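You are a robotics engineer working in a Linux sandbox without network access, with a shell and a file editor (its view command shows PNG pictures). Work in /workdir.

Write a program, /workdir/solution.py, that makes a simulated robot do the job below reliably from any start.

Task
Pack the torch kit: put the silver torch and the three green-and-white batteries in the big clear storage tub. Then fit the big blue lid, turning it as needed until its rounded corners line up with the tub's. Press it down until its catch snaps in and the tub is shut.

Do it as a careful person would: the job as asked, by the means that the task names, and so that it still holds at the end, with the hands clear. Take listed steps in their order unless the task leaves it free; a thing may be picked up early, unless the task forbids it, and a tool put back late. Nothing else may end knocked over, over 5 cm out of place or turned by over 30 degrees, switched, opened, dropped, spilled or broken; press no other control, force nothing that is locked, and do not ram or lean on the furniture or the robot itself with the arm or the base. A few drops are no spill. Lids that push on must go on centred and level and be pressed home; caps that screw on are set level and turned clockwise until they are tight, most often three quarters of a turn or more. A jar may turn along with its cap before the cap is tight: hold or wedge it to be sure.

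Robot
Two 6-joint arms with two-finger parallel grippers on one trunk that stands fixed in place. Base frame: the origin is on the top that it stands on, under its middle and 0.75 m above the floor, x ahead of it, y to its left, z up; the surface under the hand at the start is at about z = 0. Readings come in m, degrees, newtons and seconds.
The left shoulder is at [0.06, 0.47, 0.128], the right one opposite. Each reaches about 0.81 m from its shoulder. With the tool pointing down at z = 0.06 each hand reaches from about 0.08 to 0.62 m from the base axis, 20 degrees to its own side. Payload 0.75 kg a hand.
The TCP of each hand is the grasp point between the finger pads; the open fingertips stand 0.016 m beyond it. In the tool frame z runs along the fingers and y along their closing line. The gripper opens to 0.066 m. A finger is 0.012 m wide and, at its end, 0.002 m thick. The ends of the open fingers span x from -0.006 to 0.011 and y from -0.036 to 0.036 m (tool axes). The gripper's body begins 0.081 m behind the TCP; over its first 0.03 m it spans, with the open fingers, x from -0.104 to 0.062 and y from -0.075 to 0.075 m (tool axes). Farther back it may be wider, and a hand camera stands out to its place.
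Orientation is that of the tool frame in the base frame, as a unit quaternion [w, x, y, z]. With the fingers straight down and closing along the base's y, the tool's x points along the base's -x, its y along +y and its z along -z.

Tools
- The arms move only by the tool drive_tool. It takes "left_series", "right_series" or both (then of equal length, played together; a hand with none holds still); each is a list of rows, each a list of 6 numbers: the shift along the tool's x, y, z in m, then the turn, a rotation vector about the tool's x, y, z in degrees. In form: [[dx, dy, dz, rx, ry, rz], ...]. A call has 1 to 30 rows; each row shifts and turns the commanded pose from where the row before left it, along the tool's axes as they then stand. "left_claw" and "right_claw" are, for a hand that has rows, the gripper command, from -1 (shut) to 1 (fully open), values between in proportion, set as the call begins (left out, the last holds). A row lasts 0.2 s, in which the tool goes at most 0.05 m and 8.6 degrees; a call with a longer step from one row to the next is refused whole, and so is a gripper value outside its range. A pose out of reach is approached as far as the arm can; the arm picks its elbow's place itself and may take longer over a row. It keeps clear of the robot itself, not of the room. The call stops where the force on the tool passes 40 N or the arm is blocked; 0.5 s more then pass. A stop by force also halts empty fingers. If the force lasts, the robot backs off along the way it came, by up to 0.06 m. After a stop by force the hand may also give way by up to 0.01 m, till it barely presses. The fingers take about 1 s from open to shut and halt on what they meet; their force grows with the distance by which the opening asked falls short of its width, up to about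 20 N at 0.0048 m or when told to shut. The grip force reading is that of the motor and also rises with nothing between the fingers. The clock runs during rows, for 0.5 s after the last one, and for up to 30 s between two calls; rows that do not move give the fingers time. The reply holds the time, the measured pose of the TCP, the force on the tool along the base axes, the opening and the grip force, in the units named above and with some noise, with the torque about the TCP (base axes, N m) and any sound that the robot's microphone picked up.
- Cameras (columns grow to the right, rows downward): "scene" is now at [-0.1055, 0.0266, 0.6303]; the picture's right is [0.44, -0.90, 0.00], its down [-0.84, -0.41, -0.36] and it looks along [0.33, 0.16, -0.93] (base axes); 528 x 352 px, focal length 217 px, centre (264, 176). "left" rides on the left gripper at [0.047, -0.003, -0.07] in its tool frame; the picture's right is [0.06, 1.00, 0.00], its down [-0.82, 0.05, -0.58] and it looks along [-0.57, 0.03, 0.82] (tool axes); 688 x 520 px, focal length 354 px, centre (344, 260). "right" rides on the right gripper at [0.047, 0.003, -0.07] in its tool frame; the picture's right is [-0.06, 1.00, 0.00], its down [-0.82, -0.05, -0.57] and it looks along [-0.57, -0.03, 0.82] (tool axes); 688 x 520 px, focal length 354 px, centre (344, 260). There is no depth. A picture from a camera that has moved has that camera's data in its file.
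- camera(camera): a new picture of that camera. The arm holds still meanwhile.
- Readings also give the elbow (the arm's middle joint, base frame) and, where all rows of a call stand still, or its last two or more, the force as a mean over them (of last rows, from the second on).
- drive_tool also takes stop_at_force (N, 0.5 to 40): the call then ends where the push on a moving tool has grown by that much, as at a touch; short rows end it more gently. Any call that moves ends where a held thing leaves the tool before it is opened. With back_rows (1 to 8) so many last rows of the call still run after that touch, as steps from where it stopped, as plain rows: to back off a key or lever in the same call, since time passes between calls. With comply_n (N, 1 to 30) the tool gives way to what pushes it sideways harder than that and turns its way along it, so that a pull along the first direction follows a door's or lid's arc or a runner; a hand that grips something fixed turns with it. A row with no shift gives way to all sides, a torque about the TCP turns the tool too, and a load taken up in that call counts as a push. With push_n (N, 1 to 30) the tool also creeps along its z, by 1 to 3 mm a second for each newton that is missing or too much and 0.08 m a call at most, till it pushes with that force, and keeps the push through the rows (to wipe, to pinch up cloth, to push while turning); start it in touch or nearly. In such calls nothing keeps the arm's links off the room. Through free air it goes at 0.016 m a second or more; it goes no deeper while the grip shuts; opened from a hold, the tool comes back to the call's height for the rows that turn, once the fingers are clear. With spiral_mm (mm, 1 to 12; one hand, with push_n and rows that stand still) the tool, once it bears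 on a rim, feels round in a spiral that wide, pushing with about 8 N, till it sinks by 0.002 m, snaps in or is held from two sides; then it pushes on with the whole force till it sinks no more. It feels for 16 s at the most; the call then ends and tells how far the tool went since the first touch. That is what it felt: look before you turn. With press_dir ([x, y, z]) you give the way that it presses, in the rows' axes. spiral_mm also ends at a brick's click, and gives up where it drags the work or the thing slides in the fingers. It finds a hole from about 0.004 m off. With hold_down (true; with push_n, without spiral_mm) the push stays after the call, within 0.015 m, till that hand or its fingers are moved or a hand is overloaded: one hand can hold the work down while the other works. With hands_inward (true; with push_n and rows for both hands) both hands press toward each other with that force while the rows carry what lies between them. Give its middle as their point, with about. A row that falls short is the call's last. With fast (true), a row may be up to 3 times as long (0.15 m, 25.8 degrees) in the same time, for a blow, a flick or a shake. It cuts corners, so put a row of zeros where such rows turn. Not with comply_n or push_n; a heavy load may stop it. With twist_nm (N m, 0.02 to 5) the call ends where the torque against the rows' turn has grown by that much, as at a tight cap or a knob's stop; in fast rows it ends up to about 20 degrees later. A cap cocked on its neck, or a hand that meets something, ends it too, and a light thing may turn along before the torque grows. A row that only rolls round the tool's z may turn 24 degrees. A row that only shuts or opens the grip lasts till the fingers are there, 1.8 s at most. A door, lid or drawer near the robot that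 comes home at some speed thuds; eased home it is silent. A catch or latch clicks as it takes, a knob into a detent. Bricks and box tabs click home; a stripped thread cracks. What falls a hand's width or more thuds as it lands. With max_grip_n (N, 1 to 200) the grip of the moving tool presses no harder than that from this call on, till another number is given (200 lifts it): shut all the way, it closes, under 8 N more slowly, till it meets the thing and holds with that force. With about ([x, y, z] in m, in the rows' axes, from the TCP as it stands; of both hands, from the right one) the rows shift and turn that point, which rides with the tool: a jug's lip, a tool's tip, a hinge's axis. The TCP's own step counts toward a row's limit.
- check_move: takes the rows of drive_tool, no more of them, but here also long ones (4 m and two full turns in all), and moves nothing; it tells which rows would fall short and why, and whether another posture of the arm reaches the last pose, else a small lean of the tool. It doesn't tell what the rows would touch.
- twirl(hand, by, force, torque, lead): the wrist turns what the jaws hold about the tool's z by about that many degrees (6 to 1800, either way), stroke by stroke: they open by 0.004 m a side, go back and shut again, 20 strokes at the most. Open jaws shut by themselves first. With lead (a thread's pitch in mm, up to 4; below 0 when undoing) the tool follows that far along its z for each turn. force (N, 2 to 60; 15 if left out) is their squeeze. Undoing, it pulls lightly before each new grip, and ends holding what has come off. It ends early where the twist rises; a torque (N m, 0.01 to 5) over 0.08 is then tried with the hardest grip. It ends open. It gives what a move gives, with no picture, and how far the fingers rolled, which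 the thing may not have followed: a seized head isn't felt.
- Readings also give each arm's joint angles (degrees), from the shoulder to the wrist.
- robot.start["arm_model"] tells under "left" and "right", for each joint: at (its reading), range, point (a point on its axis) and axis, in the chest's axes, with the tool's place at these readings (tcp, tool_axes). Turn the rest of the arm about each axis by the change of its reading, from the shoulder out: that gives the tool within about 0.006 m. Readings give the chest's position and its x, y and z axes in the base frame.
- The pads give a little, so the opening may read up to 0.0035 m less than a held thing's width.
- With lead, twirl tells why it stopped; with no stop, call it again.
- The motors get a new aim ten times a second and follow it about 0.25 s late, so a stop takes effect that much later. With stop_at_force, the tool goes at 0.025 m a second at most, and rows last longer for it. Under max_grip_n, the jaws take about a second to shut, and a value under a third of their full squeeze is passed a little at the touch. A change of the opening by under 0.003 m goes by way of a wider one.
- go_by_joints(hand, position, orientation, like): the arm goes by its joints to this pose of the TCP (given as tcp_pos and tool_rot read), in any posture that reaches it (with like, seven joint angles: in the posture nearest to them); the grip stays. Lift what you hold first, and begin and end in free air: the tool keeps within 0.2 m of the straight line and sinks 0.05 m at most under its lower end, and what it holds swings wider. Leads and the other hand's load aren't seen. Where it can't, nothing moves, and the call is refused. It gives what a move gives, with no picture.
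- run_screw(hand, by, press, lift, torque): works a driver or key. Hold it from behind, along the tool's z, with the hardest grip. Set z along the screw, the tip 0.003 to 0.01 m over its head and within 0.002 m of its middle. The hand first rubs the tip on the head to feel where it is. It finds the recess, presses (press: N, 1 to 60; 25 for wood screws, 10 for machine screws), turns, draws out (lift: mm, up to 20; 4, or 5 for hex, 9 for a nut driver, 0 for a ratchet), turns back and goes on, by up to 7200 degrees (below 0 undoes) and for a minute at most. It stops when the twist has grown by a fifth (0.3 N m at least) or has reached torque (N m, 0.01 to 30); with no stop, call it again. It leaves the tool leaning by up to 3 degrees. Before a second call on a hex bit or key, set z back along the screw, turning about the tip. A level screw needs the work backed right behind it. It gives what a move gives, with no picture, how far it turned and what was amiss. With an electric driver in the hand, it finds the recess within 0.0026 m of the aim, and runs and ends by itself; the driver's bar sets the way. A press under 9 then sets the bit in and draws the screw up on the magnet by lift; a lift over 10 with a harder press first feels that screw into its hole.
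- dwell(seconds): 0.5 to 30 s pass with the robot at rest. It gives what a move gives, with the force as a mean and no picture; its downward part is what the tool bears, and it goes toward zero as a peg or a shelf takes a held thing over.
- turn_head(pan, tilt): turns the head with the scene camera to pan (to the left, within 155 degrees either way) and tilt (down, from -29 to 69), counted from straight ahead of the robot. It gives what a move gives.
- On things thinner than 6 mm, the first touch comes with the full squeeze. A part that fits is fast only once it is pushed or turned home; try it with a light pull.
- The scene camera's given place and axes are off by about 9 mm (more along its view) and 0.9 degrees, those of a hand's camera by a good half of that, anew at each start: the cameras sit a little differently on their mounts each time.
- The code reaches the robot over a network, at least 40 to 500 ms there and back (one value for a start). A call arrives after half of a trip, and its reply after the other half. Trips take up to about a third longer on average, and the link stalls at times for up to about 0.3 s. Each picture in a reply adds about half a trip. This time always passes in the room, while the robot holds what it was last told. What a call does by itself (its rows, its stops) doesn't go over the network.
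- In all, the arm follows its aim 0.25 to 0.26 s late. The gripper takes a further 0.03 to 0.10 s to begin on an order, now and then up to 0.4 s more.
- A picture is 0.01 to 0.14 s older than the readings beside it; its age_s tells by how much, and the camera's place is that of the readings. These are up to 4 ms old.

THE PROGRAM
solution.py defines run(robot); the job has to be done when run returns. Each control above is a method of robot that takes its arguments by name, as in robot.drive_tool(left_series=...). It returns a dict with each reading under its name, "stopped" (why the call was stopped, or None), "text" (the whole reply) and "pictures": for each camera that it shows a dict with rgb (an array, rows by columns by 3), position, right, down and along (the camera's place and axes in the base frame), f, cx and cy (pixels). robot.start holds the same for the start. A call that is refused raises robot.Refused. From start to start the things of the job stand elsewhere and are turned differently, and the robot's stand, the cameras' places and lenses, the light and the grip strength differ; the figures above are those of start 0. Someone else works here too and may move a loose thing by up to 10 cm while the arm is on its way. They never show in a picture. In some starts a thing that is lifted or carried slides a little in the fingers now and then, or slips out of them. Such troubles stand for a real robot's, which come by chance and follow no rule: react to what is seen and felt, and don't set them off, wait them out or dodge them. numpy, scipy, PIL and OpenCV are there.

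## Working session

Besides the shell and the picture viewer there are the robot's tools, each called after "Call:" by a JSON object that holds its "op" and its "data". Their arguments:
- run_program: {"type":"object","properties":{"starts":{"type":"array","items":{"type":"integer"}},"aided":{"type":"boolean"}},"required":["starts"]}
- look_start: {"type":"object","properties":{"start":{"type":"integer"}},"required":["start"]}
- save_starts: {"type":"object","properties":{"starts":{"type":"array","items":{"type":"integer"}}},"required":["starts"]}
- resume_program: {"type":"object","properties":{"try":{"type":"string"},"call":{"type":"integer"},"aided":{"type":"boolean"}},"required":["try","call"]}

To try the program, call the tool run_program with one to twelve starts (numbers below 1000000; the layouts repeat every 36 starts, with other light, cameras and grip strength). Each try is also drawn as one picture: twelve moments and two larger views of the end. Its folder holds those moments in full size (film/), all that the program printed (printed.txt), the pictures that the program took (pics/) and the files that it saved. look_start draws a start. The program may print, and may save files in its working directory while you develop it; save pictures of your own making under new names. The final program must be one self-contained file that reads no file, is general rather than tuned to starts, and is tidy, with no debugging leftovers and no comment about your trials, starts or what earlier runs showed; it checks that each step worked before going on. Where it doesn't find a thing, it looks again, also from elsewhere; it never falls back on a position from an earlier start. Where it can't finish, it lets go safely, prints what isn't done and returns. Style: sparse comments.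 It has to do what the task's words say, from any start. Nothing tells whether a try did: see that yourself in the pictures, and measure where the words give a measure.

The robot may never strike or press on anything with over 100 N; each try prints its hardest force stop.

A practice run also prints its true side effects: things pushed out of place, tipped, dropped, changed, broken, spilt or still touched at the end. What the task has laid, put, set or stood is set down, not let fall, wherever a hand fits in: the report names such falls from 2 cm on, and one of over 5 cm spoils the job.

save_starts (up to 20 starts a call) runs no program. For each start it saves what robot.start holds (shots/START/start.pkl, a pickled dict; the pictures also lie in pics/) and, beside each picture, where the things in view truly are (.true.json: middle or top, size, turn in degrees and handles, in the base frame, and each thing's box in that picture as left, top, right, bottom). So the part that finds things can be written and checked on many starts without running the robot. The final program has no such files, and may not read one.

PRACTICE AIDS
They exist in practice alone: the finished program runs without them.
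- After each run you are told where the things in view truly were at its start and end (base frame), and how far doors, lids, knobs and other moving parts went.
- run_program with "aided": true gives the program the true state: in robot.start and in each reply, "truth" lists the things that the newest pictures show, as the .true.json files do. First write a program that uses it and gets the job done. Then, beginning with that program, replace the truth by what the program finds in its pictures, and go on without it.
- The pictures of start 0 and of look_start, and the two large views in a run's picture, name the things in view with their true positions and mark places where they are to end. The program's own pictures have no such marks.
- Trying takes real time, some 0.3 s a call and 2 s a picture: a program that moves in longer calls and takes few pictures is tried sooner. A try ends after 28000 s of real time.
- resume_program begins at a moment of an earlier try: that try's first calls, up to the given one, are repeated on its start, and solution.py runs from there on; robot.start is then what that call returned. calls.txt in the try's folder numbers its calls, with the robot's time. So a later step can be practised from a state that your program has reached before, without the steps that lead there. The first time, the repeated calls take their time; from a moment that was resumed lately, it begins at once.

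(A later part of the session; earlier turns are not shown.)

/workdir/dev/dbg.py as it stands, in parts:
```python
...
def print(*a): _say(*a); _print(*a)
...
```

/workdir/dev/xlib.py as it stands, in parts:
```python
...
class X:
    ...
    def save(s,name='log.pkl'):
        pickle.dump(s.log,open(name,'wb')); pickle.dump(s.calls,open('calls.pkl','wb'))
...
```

View /tmp/m207.png

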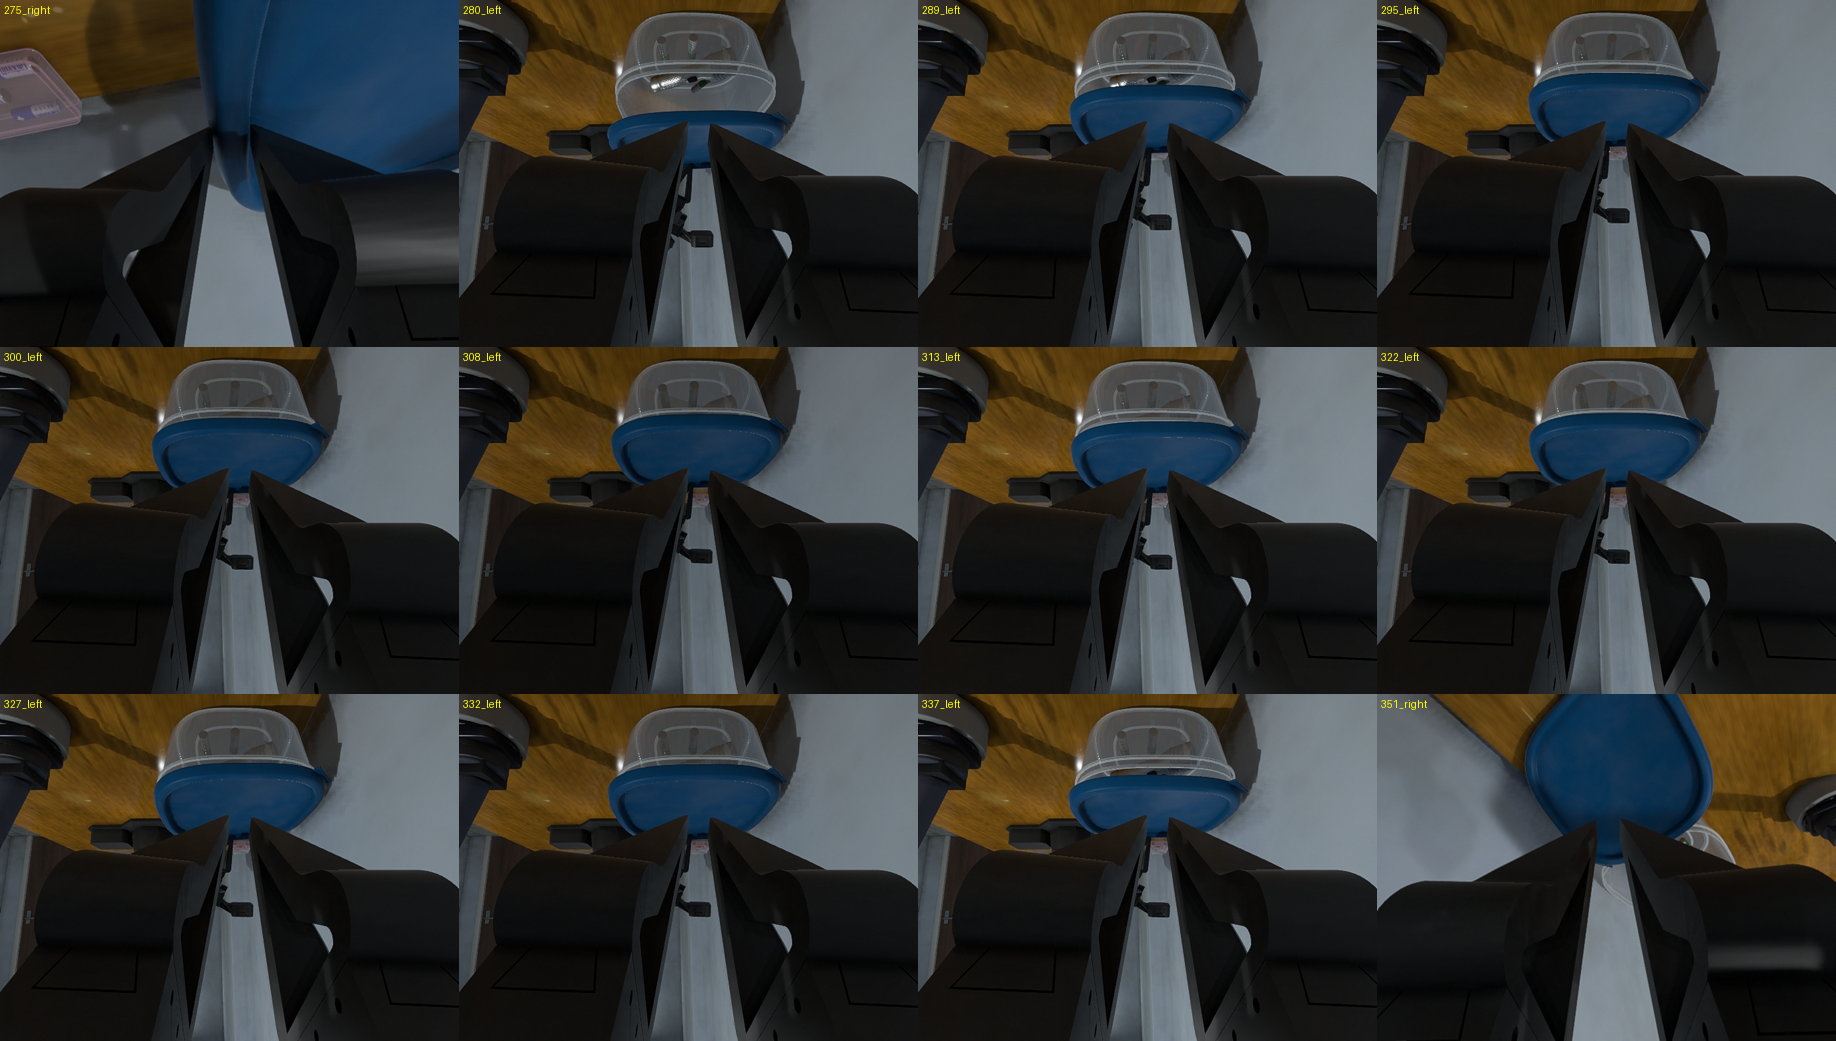

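Call:
{"op": "run_program", "data": {"starts": [212,213,214,215,216,217,218,219,220,221,222,223]}}

```text
start 212: the program ran to its end; ended at 783 s after 372 calls; force stops 0; side effects: none; picture: runs/055_start212/film.png
truly, at the start (base frame, m): torch middle [0.327, 0.094, 0.022], turned -178.0 degrees; clear storage tub middle [0.29, -0.101, 0.054], turned -90.0 degrees; battery middle [0.379, 0.169, 0.007], turned 152.0 degrees; battery middle [0.218, 0.163, 0.007], turned 39.0 degrees; battery middle [0.169, 0.31, 0.007], turned -139.0 degrees; eraser middle [0.34, 0.279, 0.006], turned -90.0 degrees; blue tub lid middle [0.29, -0.391, 0.007], turned -90.0 degrees
truly, at the end (base frame, m): torch middle [0.29, -0.117, 0.026], turned 42.0 degrees; clear storage tub middle [0.283, -0.094, 0.054], turned -89.0 degrees; battery middle [0.318, -0.145, 0.011], turned -145.0 degrees; battery middle [0.273, -0.066, 0.011], turned -78.0 degrees; surface spray bottle trigger middle [0.294, 0.57, 0.18], turned to -0.0 degrees (shut 0.0, open 20.0); surface spray bottle middle [0.325, 0.57, 0.112], turned 0.0 degrees; battery middle [0.345, -0.588, 0.011], turned -90.0 degrees; pink battery box lid middle [0.37, -0.609, 0.028], turned to -0.0 degrees (shut 0.0, open 110.0); pink battery box middle [0.37, -0.609, 0.011], turned -90.0 degrees; battery middle [0.396, -0.598, 0.011], turned -89.0 degrees; battery middle [0.369, -0.635, 0.011], turned -93.0 degrees; eraser middle [0.34, 0.279, 0.006], turned -90.0 degrees; gift box middle [0.26, 0.77, 0.039], turned -84.0 degrees; blue tub lid middle [0.283, -0.094, 0.107], turned -88.0 degrees
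truly, parts that move: surface spray bottle trigger turns from 0 (shut) to 20 (open) degrees: -0 at the start, -0 to -0 on the way, -0 at the end; pink battery box lid turns from 0 (shut) to 110 (open) degrees: -0 at the start, -0 to -0 on the way, -0 at the end; catch slides from 0 (shut) to 2 (open) mm: -0 at the start, -0 to -0 on the way, -0 at the end
A view was left out: the tub is not seen where it was
The tub is shut.

start 213: the program ran to its end; ended at 825 s after 403 calls; force stops 0; side effects: none; picture: runs/055_start213/film.png
truly, at the start (base frame, m): torch middle [0.205, 0.044, 0.022], turned 16.0 degrees; clear storage tub middle [0.29, -0.139, 0.054], turned -90.0 degrees; battery middle [0.123, 0.229, 0.007], turned -84.0 degrees; battery middle [0.343, 0.156, 0.007], turned 160.0 degrees; battery middle [0.158, 0.158, 0.007], turned 138.0 degrees; eraser middle [0.34, 0.241, 0.006], turned -90.0 degrees; blue tub lid middle [0.29, -0.429, 0.007], turned -90.0 degrees
truly, at the end (base frame, m): torch middle [0.296, -0.154, 0.026], turned 42.0 degrees; clear storage tub middle [0.289, -0.134, 0.054], turned -90.0 degrees; battery middle [0.263, -0.105, 0.011], turned -56.0 degrees; battery middle [0.285, -0.081, 0.011], turned 100.0 degrees; surface spray bottle trigger middle [0.294, 0.52, 0.18], turned to -0.0 degrees (shut 0.0, open 20.0); surface spray bottle middle [0.325, 0.52, 0.112], turned 0.0 degrees; gift box lid middle [0.26, 0.72, 0.087], turned -84.0 degrees; battery middle [0.344, -0.638, 0.011], turned -90.0 degrees; pink battery box lid middle [0.37, -0.66, 0.028], turned to -0.0 degrees (shut 0.0, open 110.0); gift box middle [0.26, 0.72, 0.039], turned -84.0 degrees; pink battery box middle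 [0.37, -0.66, 0.011], turned -90.0 degrees; blue tub lid middle [0.289, -0.134, 0.107], turned -91.0 degrees; battery middle [0.396, -0.648, 0.011], turned -89.0 degrees; battery middle [0.369, -0.685, 0.011], turned -93.0 degrees; eraser middle [0.34, 0.241, 0.006], turned -90.0 degrees
truly, parts that move: pink battery box lid turns from 0 (shut) to 110 (open) degrees: -0 at the start, -0 to -0 on the way, -0 at the end; surface spray bottle trigger turns from 0 (shut) to 20 (open) degrees: -0 at the start, -0 to -0 on the way, -0 at the end; catch slides from 0 (shut) to 2 (open) mm: -0 at the start, -0 to -0 on the way, -0 at the end
Setback: the torch is not under the hand
The tub is shut.

start 214: the program ran to its end; ended at 946 s after 454 calls; force stops 0; side effects: none; picture: runs/055_start214/film.png
truly, at the start (base frame, m): torch middle [0.28, 0.037, 0.022], turned -90.0 degrees; clear storage tub middle [0.29, -0.163, 0.054], turned -90.0 degrees; battery middle [0.148, 0.127, 0.007], turned -88.0 degrees; battery middle [0.35, 0.121, 0.007], turned 96.0 degrees; battery middle [0.12, 0.245, 0.007], turned 45.0 degrees; surface spray bottle trigger middle [0.294, 0.52, 0.18], turned to -0.0 degrees (shut 0.0, open 20.0); surface spray bottle middle [0.325, 0.52, 0.112], turned 0.0 degrees; gift box lid middle [0.26, 0.72, 0.087], turned -84.0 degrees; gift box middle [0.26, 0.72, 0.039], turned -84.0 degrees; eraser middle [0.34, 0.217, 0.006], turned -90.0 degrees; blue tub lid middle [0.29, -0.453, 0.007], turned -90.0 degrees
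truly, at the end (base frame, m): torch middle [0.291, -0.165, 0.025], turned -141.0 degrees; clear storage tub middle [0.287, -0.162, 0.054], turned -89.0 degrees; battery middle [0.208, -0.147, 0.011], turned -80.0 degrees; battery middle [0.25, -0.11, 0.011], turned 98.0 degrees; surface spray bottle middle [0.325, 0.52, 0.112], turned 0.0 degrees; battery middle [0.344, -0.638, 0.011], turned -90.0 degrees; gift box middle [0.26, 0.72, 0.039], turned -84.0 degrees; blue tub lid middle [0.287, -0.162, 0.107], turned -87.0 degrees; pink battery box lid middle [0.37, -0.66, 0.028], turned to -0.0 degrees (shut 0.0, open 110.0); pink battery box middle [0.37, -0.66, 0.011], turned -90.0 degrees; battery middle [0.396, -0.648, 0.011], turned -89.0 degrees; battery middle [0.369, -0.685, 0.011], turned -93.0 degrees; eraser middle [0.34, 0.217, 0.006], turned -90.0 degrees
truly, parts that move: surface spray bottle trigger turns from 0 (shut) to 20 (open) degrees: -0 at the start, -0 to -0 on the way, -0 at the end; pink battery box lid turns from 0 (shut) to 110 (open) degrees: -0 at the start, -0 to -0 on the way, -0 at the end
The tub is shut.

start 215: the program ran to its end; ended at 1108 s after 774 calls; force stops 0; side effects: none; picture: runs/055_start215/film.png
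truly, at the start (base frame, m): torch middle [0.279, 0.219, 0.022], turned 23.0 degrees; clear storage tub middle [0.203, 0.02, 0.054], turned -90.0 degrees; battery middle [0.125, 0.225, 0.007], turned 78.0 degrees; battery middle [0.154, 0.421, 0.007], turned 37.0 degrees; battery middle [0.081, 0.384, 0.007], turned -94.0 degrees; surface spray bottle trigger middle [0.244, 0.57, 0.18], turned to -0.0 degrees (shut 0.0, open 20.0); surface spray bottle middle [0.275, 0.57, 0.112], turned 0.0 degrees; gift box lid middle [0.21, 0.77, 0.087], turned -84.0 degrees; blue tub lid middle [0.203, -0.27, 0.007], turned -90.0 degrees; gift box middle [0.21, 0.77, 0.039], turned -84.0 degrees; eraser middle [0.253, 0.4, 0.006], turned -90.0 degrees; battery middle [0.295, -0.588, 0.011], turned -90.0 degrees
truly, at the end (base frame, m): torch middle [0.212, 0.027, 0.026], turned -136.0 degrees; clear storage tub middle [0.201, 0.032, 0.054], turned -90.0 degrees; battery middle [0.187, 0.072, 0.011], turned -78.0 degrees; surface spray bottle trigger middle [0.244, 0.57, 0.18], turned to -0.0 degrees (shut 0.0, open 20.0); surface spray bottle middle [0.275, 0.57, 0.112], turned 0.0 degrees; eraser middle [0.253, 0.4, 0.006], turned -90.0 degrees; battery middle [0.295, -0.588, 0.011], turned -90.0 degrees; pink battery box lid middle [0.32, -0.609, 0.028], turned to -0.0 degrees (shut 0.0, open 110.0); pink battery box middle [0.32, -0.609, 0.011], turned -90.0 degrees; battery middle [0.346, -0.598, 0.011], turned -89.0 degrees; battery middle [0.319, -0.635, 0.011], turned -93.0 degrees; gift box lid middle [0.21, 0.77, 0.087], turned -84.0 degrees; gift box middle [0.21, 0.77, 0.039], turned -84.0 degrees
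truly, parts that move: surface spray bottle trigger turns from 0 (shut) to 20 (open) degrees: -0 at the start, -0 to -0 on the way, -0 at the end; pink battery box lid turns from 0 (shut) to 110 (open) degrees: -0 at the start, -0 to -0 on the way, -0 at the end
Setback: stopped in row 8 (left hand): the held thing left the tool; the commanded pose is now the measured one
Setback: no way to draw the battery out
Setback: the fingers did not get to the battery
Setback: the fingers did not get to the battery
Setback: the fingers came down on something
Setback: the fingers did not get to the battery
Setback: the fingers came down on something
The tub is shut.

start 216: the program ran to its end; ended at 635 s after 324 calls; force stops 0; side effects: none; picture: runs/055_start216/film.png
truly, at the start (base frame, m): torch middle [0.141, 0.281, 0.022], turned 89.0 degrees; clear storage tub middle [0.247, 0.041, 0.054], turned -93.0 degrees; battery middle [0.058, 0.32, 0.007], turned -109.0 degrees; battery middle [0.225, 0.232, 0.007], turned 167.0 degrees; battery middle [0.156, 0.462, 0.007], turned 139.0 degrees; blue tub lid middle [0.173, -0.27, 0.007], turned -90.0 degrees
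truly, at the end (base frame, m): torch middle [0.25, 0.023, 0.026], turned 131.0 degrees; clear storage tub middle [0.255, 0.034, 0.054], turned -92.0 degrees; battery middle [0.203, -0.013, 0.011], turned -132.0 degrees; surface spray bottle trigger middle [0.294, 0.57, 0.18], turned to -0.0 degrees (shut 0.0, open 20.0); surface spray bottle middle [0.325, 0.57, 0.112], turned 0.0 degrees; eraser middle [0.223, 0.4, 0.006], turned -90.0 degrees; battery middle [0.344, -0.588, 0.011], turned -90.0 degrees; pink battery box lid middle [0.37, -0.61, 0.028], turned to -0.0 degrees (shut 0.0, open 110.0); pink battery box middle [0.37, -0.61, 0.011], turned -90.0 degrees; battery middle [0.396, -0.598, 0.011], turned -89.0 degrees; battery middle [0.369, -0.635, 0.011], turned -93.0 degrees; gift box lid middle [0.26, 0.77, 0.087], turned -84.0 degrees; gift box middle [0.26, 0.77, 0.039], turned -84.0 degrees
truly, parts that move: pink battery box lid turns from 0 (shut) to 110 (open) degrees: -0 at the start, -0 to -0 on the way, -0 at the end; surface spray bottle trigger turns from 0 (shut) to 20 (open) degrees: -0 at the start, -0 to -0 on the way, -0 at the end
The tub is shut.

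start 217: the program ran to its end; ended at 765 s after 363 calls; force stops 0; side effects: none; picture: runs/055_start217/film.png
truly, at the start (base frame, m): torch middle [0.231, 0.256, 0.022], turned -16.0 degrees; clear storage tub middle [0.191, 0.07, 0.054], turned -90.0 degrees; battery middle [0.047, 0.389, 0.007], turned 8.0 degrees; battery middle [0.309, 0.468, 0.007], turned -41.0 degrees; battery middle [0.184, 0.393, 0.007], turned 54.0 degrees; blue tub lid middle [0.191, -0.22, 0.007], turned -90.0 degrees
truly, at the end (base frame, m): clear storage tub middle [0.198, 0.058, 0.054], turned -91.0 degrees; eraser middle [0.241, 0.45, 0.006], turned -90.0 degrees; surface spray bottle middle [0.325, 0.62, 0.112], turned 0.0 degrees; battery middle [0.344, -0.538, 0.011], turned -90.0 degrees; pink battery box lid middle [0.37, -0.56, 0.028], turned to -0.0 degrees (shut 0.0, open 110.0); pink battery box middle [0.37, -0.56, 0.011], turned -90.0 degrees; battery middle [0.369, -0.585, 0.011], turned -93.0 degrees; battery middle [0.396, -0.548, 0.011], turned -89.0 degrees; gift box lid middle [0.26, 0.82, 0.087], turned -84.0 degrees
truly, parts that move: pink battery box lid turns from 0 (shut) to 110 (open) degrees: -0 at the start, -0 to -0 on the way, -0 at the end; surface spray bottle trigger turns from 0 (shut) to 20 (open) degrees: -0 at the start, -0 to -0 on the way, -0 at the end
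The tub is shut.

start 218: the program ran to its end; ended at 497 s after 253 calls; force stops 0; side effects: none; picture: runs/055_start218/film.png
truly, at the start (base frame, m): torch middle [0.25, 0.295, 0.022], turned -103.0 degrees; clear storage tub middle [0.29, 0.069, 0.054], turned -90.0 degrees; battery middle [0.167, 0.317, 0.007], turned -136.0 degrees; battery middle [0.37, 0.333, 0.007], turned -126.0 degrees; battery middle [0.196, 0.455, 0.007], turned -127.0 degrees; surface spray bottle trigger middle [0.294, 0.57, 0.18], turned to -0.0 degrees (shut 0.0, open 20.0); surface spray bottle middle [0.325, 0.57, 0.112], turned 0.0 degrees; eraser middle [0.34, 0.449, 0.006], turned -90.0 degrees; pink battery box lid middle [0.37, -0.609, 0.028], turned to -0.0 degrees (shut 0.0, open 110.0); battery middle [0.345, -0.588, 0.011], turned -90.0 degrees; battery middle [0.396, -0.598, 0.011], turned -89.0 degrees; pink battery box middle [0.37, -0.609, 0.011], turned -90.0 degrees; battery middle [0.369, -0.635, 0.011], turned -93.0 degrees; blue tub lid middle [0.29, -0.221, 0.007], turned -90.0 degrees; gift box lid middle [0.26, 0.77, 0.087], turned -84.0 degrees; gift box middle [0.26, 0.77, 0.039], turned -84.0 degrees
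truly, at the end (base frame, m): torch middle [0.273, 0.059, 0.026], turned -41.0 degrees; clear storage tub middle [0.291, 0.061, 0.054], turned -91.0 degrees; battery middle [0.244, 0.015, 0.011], turned 31.0 degrees; surface spray bottle trigger middle [0.294, 0.57, 0.18], turned to -0.0 degrees (shut 0.0, open 20.0); surface spray bottle middle [0.325, 0.57, 0.112], turned 0.0 degrees; eraser middle [0.34, 0.449, 0.006], turned -90.0 degrees; battery middle [0.345, -0.588, 0.011], turned -90.0 degrees; pink battery box lid middle [0.37, -0.609, 0.028], turned to -0.0 degrees (shut 0.0, open 110.0); pink battery box middle [0.37, -0.609, 0.011], turned -90.0 degrees; gift box lid middle [0.26, 0.77, 0.087], turned -84.0 degrees; battery middle [0.396, -0.598, 0.011], turned -89.0 degrees; battery middle [0.369, -0.635, 0.011], turned -93.0 degrees; gift box middle [0.26, 0.77, 0.039], turned -84.0 degrees
truly, parts that move: surface spray bottle trigger turns from 0 (shut) to 20 (open) degrees: -0 at the start, -0 to -0 on the way, -0 at the end; pink battery box lid turns from 0 (shut) to 110 (open) degrees: -0 at the start, -0 to -0 on the way, -0 at the end
The tub is shut.

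start 219: the program ran to its end; ended at 587 s after 286 calls; force stops 0; side effects: none; picture: runs/055_start219/film.png
truly, at the start (base frame, m): torch middle [0.239, 0.113, 0.022], turned 95.0 degrees; clear storage tub middle [0.29, -0.117, 0.054], turned -90.0 degrees; battery middle [0.168, 0.061, 0.007], turned -150.0 degrees; battery middle [0.295, 0.214, 0.007], turned -78.0 degrees; battery middle [0.252, 0.302, 0.007], turned 87.0 degrees; eraser middle [0.34, 0.263, 0.006], turned -90.0 degrees; blue tub lid middle [0.29, -0.407, 0.007], turned -90.0 degrees
truly, at the end (base frame, m): torch middle [0.277, -0.144, 0.026], turned 52.0 degrees; clear storage tub middle [0.285, -0.124, 0.054], turned -87.0 degrees; battery middle [0.255, -0.079, 0.011], turned 30.0 degrees; battery middle [0.325, -0.185, 0.011], turned 114.0 degrees; surface spray bottle trigger middle [0.294, 0.57, 0.18], turned to -0.0 degrees (shut 0.0, open 20.0); surface spray bottle middle [0.325, 0.57, 0.112], turned 0.0 degrees; battery middle [0.344, -0.588, 0.011], turned -90.0 degrees; pink battery box lid middle [0.37, -0.61, 0.028], turned to -0.0 degrees (shut 0.0, open 110.0); pink battery box middle [0.37, -0.61, 0.011], turned -90.0 degrees; gift box lid middle [0.26, 0.77, 0.087], turned -84.0 degrees; battery middle [0.396, -0.598, 0.011], turned -89.0 degrees; battery middle [0.369, -0.635, 0.011], turned -93.0 degrees; eraser middle [0.34, 0.263, 0.006], turned -90.0 degrees; blue tub lid middle [0.285, -0.124, 0.107], turned -87.0 degrees; gift box middle [0.26, 0.77, 0.039], turned -84.0 degrees
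truly, parts that move: pink battery box lid turns from 0 (shut) to 110 (open) degrees: -0 at the start, -0 to -0 on the way, -0 at the end; surface spray bottle trigger turns from 0 (shut) to 20 (open) degrees: -0 at the start, -0 to -0 on the way, -0 at the end; catch slides from 0 (shut) to 2 (open) mm: -0 at the start, -0 to -0 on the way, -0 at the end
The tub is shut.

start 220: the program ran to its end; ended at 635 s after 316 calls; force stops 0; side effects: none; picture: runs/055_start220/film.png
truly, at the start (base frame, m): torch middle [0.174, 0.22, 0.022], turned -90.0 degrees; clear storage tub middle [0.184, 0.02, 0.054], turned -90.0 degrees; battery middle [0.074, 0.186, 0.007], turned -155.0 degrees; battery middle [0.253, 0.333, 0.007], turned -20.0 degrees; battery middle [-0.001, 0.387, 0.007], turned 116.0 degrees; surface spray bottle trigger middle [0.294, 0.57, 0.18], turned to -0.0 degrees (shut 0.0, open 20.0); surface spray bottle middle [0.325, 0.57, 0.112], turned 0.0 degrees; blue tub lid middle [0.184, -0.27, 0.007], turned -90.0 degrees; eraser middle [0.234, 0.4, 0.006], turned -90.0 degrees; gift box lid middle [0.26, 0.77, 0.087], turned -84.0 degrees; gift box middle [0.26, 0.77, 0.039], turned -84.0 degrees
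truly, at the end (base frame, m): clear storage tub middle [0.191, 0.018, 0.054], turned -91.0 degrees; battery middle [0.194, 0.082, 0.011], turned 7.0 degrees; surface spray bottle trigger middle [0.294, 0.57, 0.18], turned to -0.0 degrees (shut 0.0, open 20.0); surface spray bottle middle [0.325, 0.57, 0.112], turned 0.0 degrees; eraser middle [0.234, 0.4, 0.006], turned -90.0 degrees; battery middle [0.345, -0.588, 0.011], turned -90.0 degrees; pink battery box lid middle [0.37, -0.609, 0.028], turned to -0.0 degrees (shut 0.0, open 110.0); pink battery box middle [0.37, -0.609, 0.011], turned -90.0 degrees; gift box lid middle [0.26, 0.77, 0.087], turned -84.0 degrees; battery middle [0.369, -0.635, 0.011], turned -93.0 degrees; battery middle [0.396, -0.598, 0.011], turned -89.0 degrees; gift box middle [0.26, 0.77, 0.039], turned -84.0 degrees
truly, parts that move: surface spray bottle trigger turns from 0 (shut) to 20 (open) degrees: -0 at the start, -0 to -0 on the way, -0 at the end; pink battery box lid turns from 0 (shut) to 110 (open) degrees: -0 at the start, -0 to -0 on the way, -0 at the end
Setback: the torch is not under the hand
The tub is shut.

start 221: the program ran to its end; ended at 905 s after 430 calls; force stops 0; side effects: none; picture: runs/055_start221/film.png
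truly, at the start (base frame, m): torch middle [0.25, 0.284, 0.022], turned 63.0 degrees; clear storage tub middle [0.24, 0.062, 0.054], turned -90.0 degrees; battery middle [0.096, 0.374, 0.007], turned 59.0 degrees; battery middle [0.145, 0.337, 0.007], turned -82.0 degrees; battery middle [0.16, 0.449, 0.007], turned 52.0 degrees; surface spray bottle trigger middle [0.244, 0.57, 0.18], turned to -0.0 degrees (shut 0.0, open 20.0); surface spray bottle middle [0.275, 0.57, 0.112], turned 0.0 degrees; gift box lid middle [0.21, 0.77, 0.087], turned -84.0 degrees; pink battery box lid middle [0.32, -0.609, 0.028], turned to -0.0 degrees (shut 0.0, open 110.0); battery middle [0.295, -0.588, 0.011], turned -90.0 degrees; battery middle [0.319, -0.635, 0.011], turned -93.0 degrees; gift box middle [0.21, 0.77, 0.039], turned -84.0 degrees; pink battery box middle [0.32, -0.609, 0.011], turned -90.0 degrees; battery middle [0.346, -0.598, 0.011], turned -89.0 degrees; eraser middle [0.29, 0.442, 0.006], turned -90.0 degrees
truly, at the end (base frame, m): clear storage tub middle [0.244, 0.058, 0.054], turned -90.0 degrees; battery middle [0.274, 0.122, 0.011], turned -133.0 degrees; surface spray bottle trigger middle [0.244, 0.57, 0.18], turned to -0.0 degrees (shut 0.0, open 20.0); surface spray bottle middle [0.275, 0.57, 0.112], turned 0.0 degrees; eraser middle [0.29, 0.442, 0.006], turned -90.0 degrees; battery middle [0.295, -0.588, 0.011], turned -90.0 degrees; pink battery box lid middle [0.32, -0.609, 0.028], turned to -0.0 degrees (shut 0.0, open 110.0); pink battery box middle [0.32, -0.609, 0.011], turned -90.0 degrees; battery middle [0.346, -0.598, 0.011], turned -89.0 degrees; battery middle [0.319, -0.635, 0.011], turned -93.0 degrees; gift box lid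 middle [0.21, 0.77, 0.087], turned -84.0 degrees; gift box middle [0.21, 0.77, 0.039], turned -84.0 degrees
truly, parts that move: surface spray bottle trigger turns from 0 (shut) to 20 (open) degrees: -0 at the start, -0 to -0 on the way, -0 at the end; pink battery box lid turns from 0 (shut) to 110 (open) degrees: -0 at the start, -0 to -0 on the way, -0 at the end
Setback: the torch is not under the hand
The tub is shut.

start 222: the program ran to its end; ended at 596 s after 281 calls; force stops 0; side effects: none; picture: runs/055_start222/film.png
truly, at the start (base frame, m): torch middle [0.231, 0.139, 0.022], turned 47.0 degrees; clear storage tub middle [0.29, -0.08, 0.054], turned -90.0 degrees; battery middle [0.108, 0.202, 0.007], turned -67.0 degrees; battery middle [0.271, 0.286, 0.007], turned 160.0 degrees; battery middle [0.17, 0.259, 0.007], turned -30.0 degrees; eraser middle [0.34, 0.3, 0.006], turned -90.0 degrees; surface spray bottle trigger middle [0.294, 0.57, 0.18], turned to -0.0 degrees (shut 0.0, open 20.0); blue tub lid middle [0.29, -0.37, 0.007], turned -90.0 degrees; surface spray bottle middle [0.325, 0.57, 0.112], turned 0.0 degrees
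truly, at the end (base frame, m): torch middle [0.303, -0.087, 0.026], turned -133.0 degrees; clear storage tub middle [0.289, -0.078, 0.054], turned -90.0 degrees; battery middle [0.247, -0.056, 0.011], turned 107.0 degrees; battery middle [0.352, -0.127, 0.011], turned 157.0 degrees; battery middle [0.28, -0.037, 0.011], turned 83.0 degrees; surface spray bottle trigger middle [0.294, 0.57, 0.18], turned to -0.0 degrees (shut 0.0, open 20.0); surface spray bottle middle [0.325, 0.57, 0.112], turned 0.0 degrees; battery middle [0.344, -0.588, 0.011], turned -90.0 degrees; pink battery box lid middle [0.37, -0.61, 0.028], turned to -0.0 degrees (shut 0.0, open 110.0); eraser middle [0.34, 0.3, 0.006], turned -90.0 degrees; pink battery box middle [0.37, -0.61, 0.011], turned -90.0 degrees; gift box lid middle [0.26, 0.77, 0.087], turned -84.0 degrees; battery middle [0.396, -0.598, 0.011], turned -89.0 degrees; battery middle [0.369, -0.635, 0.011], turned -93.0 degrees; gift box middle [0.26, 0.77, 0.039], turned -84.0 degrees
truly, parts that move: surface spray bottle trigger turns from 0 (shut) to 20 (open) degrees: -0 at the start, -0 to -0 on the way, -0 at the end; pink battery box lid turns from 0 (shut) to 110 (open) degrees: -0 at the start, -0 to -0 on the way, -0 at the end; catch slides from 0 (shut) to 2 (open) mm: -0 at the start, -0 to -0 on the way, -0 at the end
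The tub is shut.

start 223: the program ran to its end; ended at 611 s after 261 calls; force stops 0; side effects: none; picture: runs/055_start223/film.png
truly, at the start (base frame, m): torch middle [0.317, 0.338, 0.022], turned 178.0 degrees; clear storage tub middle [0.29, 0.141, 0.054], turned -90.0 degrees; battery middle [0.169, 0.376, 0.007], turned -152.0 degrees; battery middle [0.296, 0.456, 0.007], turned -167.0 degrees; battery middle [0.172, 0.544, 0.007], turned 29.0 degrees; pink battery box lid middle [0.37, -0.559, 0.028], turned to -0.0 degrees (shut 0.0, open 110.0); battery middle [0.345, -0.538, 0.011], turned -90.0 degrees; battery middle [0.396, -0.548, 0.011], turned -89.0 degrees; pink battery box middle [0.37, -0.559, 0.011], turned -90.0 degrees; battery middle [0.369, -0.585, 0.011], turned -93.0 degrees; blue tub lid middle [0.29, -0.149, 0.007], turned -90.0 degrees; eraser middle [0.34, 0.521, 0.006], turned -90.0 degrees
truly, at the end (base frame, m): clear storage tub middle [0.285, 0.144, 0.054], turned -90.0 degrees; surface spray bottle trigger middle [0.294, 0.62, 0.18], turned to -0.0 degrees (shut 0.0, open 20.0); surface spray bottle middle [0.325, 0.62, 0.112], turned 0.0 degrees; battery middle [0.345, -0.538, 0.011], turned -90.0 degrees; pink battery box lid middle [0.37, -0.559, 0.028], turned to -0.0 degrees (shut 0.0, open 110.0); eraser middle [0.34, 0.521, 0.006], turned -90.0 degrees; pink battery box middle [0.37, -0.559, 0.011], turned -90.0 degrees; battery middle [0.369, -0.585, 0.011], turned -93.0 degrees; battery middle [0.396, -0.548, 0.011], turned -89.0 degrees; blue tub lid middle [0.285, 0.145, 0.107], turned -90.0 degrees; gift box lid middle [0.26, 0.82, 0.087], turned -84.0 degrees
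truly, parts that move: pink battery box lid turns from 0 (shut) to 110 (open) degrees: -0 at the start, -0 to -0 on the way, -0 at the end; surface spray bottle trigger turns from 0 (shut) to 20 (open) degrees: -0 at the start, -0 to -0 on the way, -0 at the end
The tub is shut.
```

```bash
cd /workdir && python dev/sheet.py 055 && md5sum solution.py runs/05[345]_*/solution.py | cut -c1-32 | sort | uniq -c
```

```text
     37 84a67eae3c61b881af37f5b840e281f8
```

View /tmp/sheet.png

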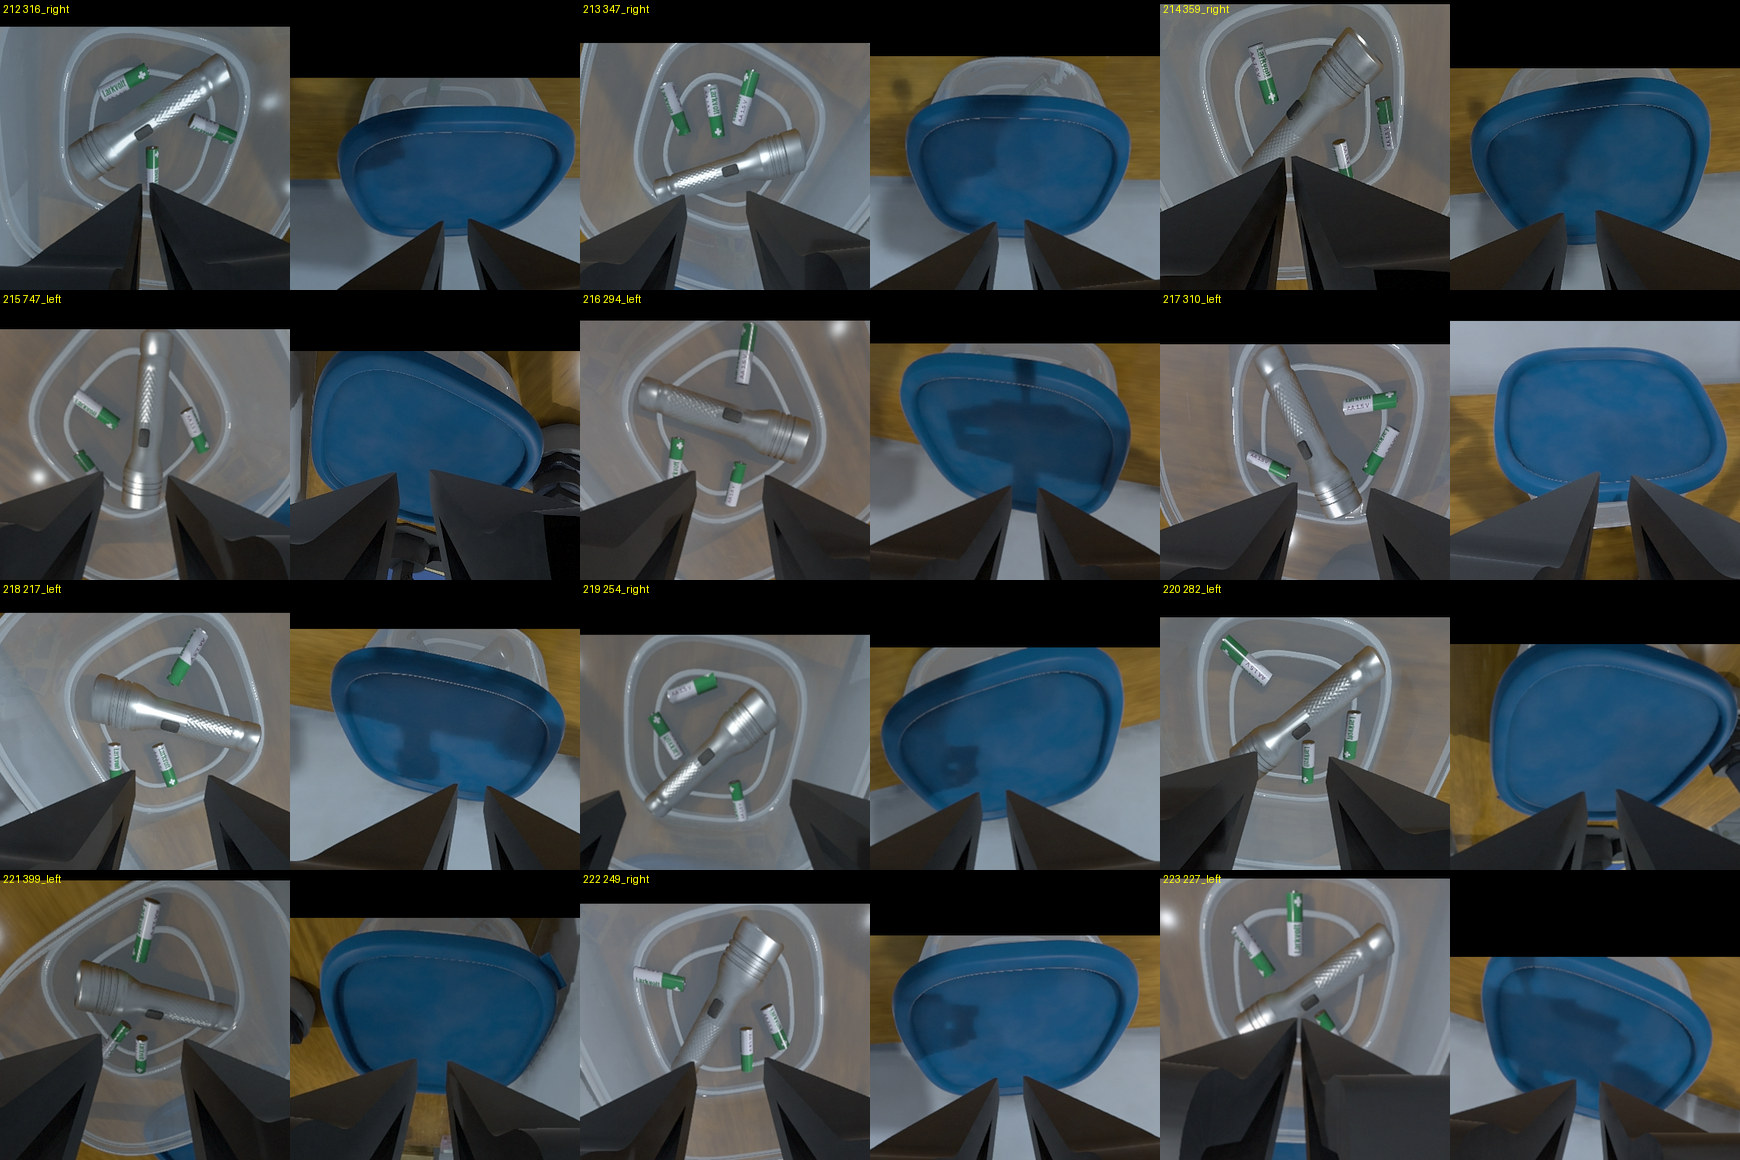

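View /workdir/runs/055_start215/film.png

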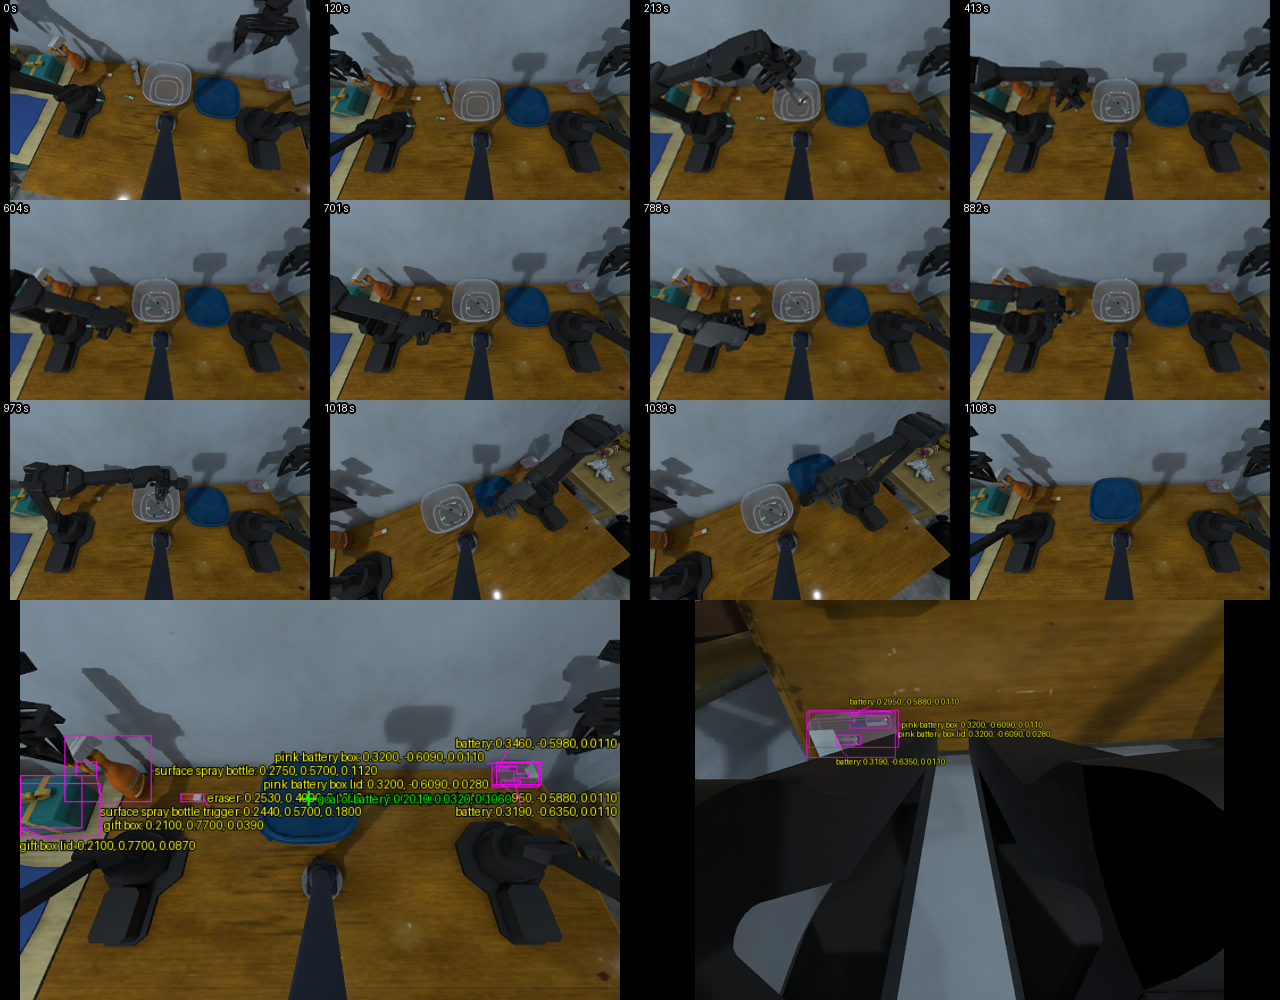

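```bash
cd /workdir && python - <<'E'
import os,re
from PIL import Image, ImageDraw
W,H=400,302
im=Image.new('RGB',(4*W,2*H))
for j,r in enumerate(['053_start189','055_start215']):
    L=[l.split() for l in open(f'runs/{r}/calls.txt')]
    k=[i for i,l in enumerate(L) if l[3]=='dwell'][0]
    print(r,[' '.join(l[:4]) for l in L[k-6:k+6]])
    n=sum(l[3]=='camera' for l in L[:k]); tot=sum(l[3]=='camera' for l in L)
    P=sorted(p for p in os.listdir(f'runs/{r}/pics') if p.endswith('png') and not p.startswith('000'))
    print(n,tot,len(P))
    off=len(P)-tot
    for i,p in enumerate(P[off+n-2:off+n+2]):
        q=Image.open(f'runs/{r}/pics/{p}').convert('RGB').resize((W,H))
        ImageDraw.Draw(q).text((4,4),r[-3:]+' '+p+(' before' if i<2 else ' after'),fill='yellow')
        im.paste(q,(i*W,j*H))
im.save('/tmp/slips.png')
E
```

```text
053_start189 ['66 145.9 s drive_tool', '67 147.2 s drive_tool', '68 149.2 s drive_tool', '69 151.2 s drive_tool', '70 153.2 s drive_tool', '71 156.0 s drive_tool', '72 157.7 s dwell', '73 159.5 s drive_tool', '74 161.7 s drive_tool', '75 163.8 s drive_tool', '76 166.1 s drive_tool', '77 166.4 s camera']
32 87 87
055_start215 ['73 152.9 s drive_tool', '74 154.4 s drive_tool', '75 155.6 s drive_tool', '76 156.5 s drive_tool', '77 158.3 s drive_tool', '78 160.7 s drive_tool', '79 162.2 s dwell', '80 164.2 s drive_tool', '81 166.4 s drive_tool', '82 169.2 s drive_tool', '83 170.9 s drive_tool', '84 171.0 s camera']
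33 137 137
```

View /tmp/slips.png

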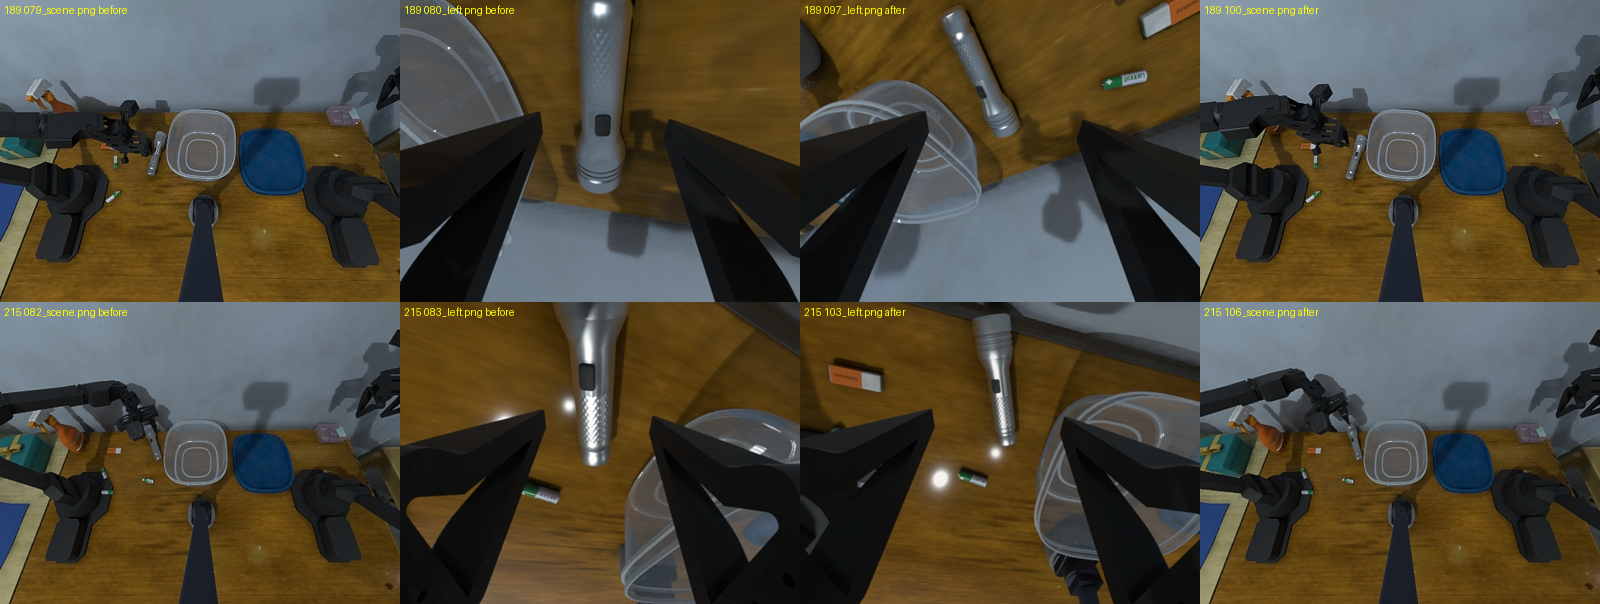

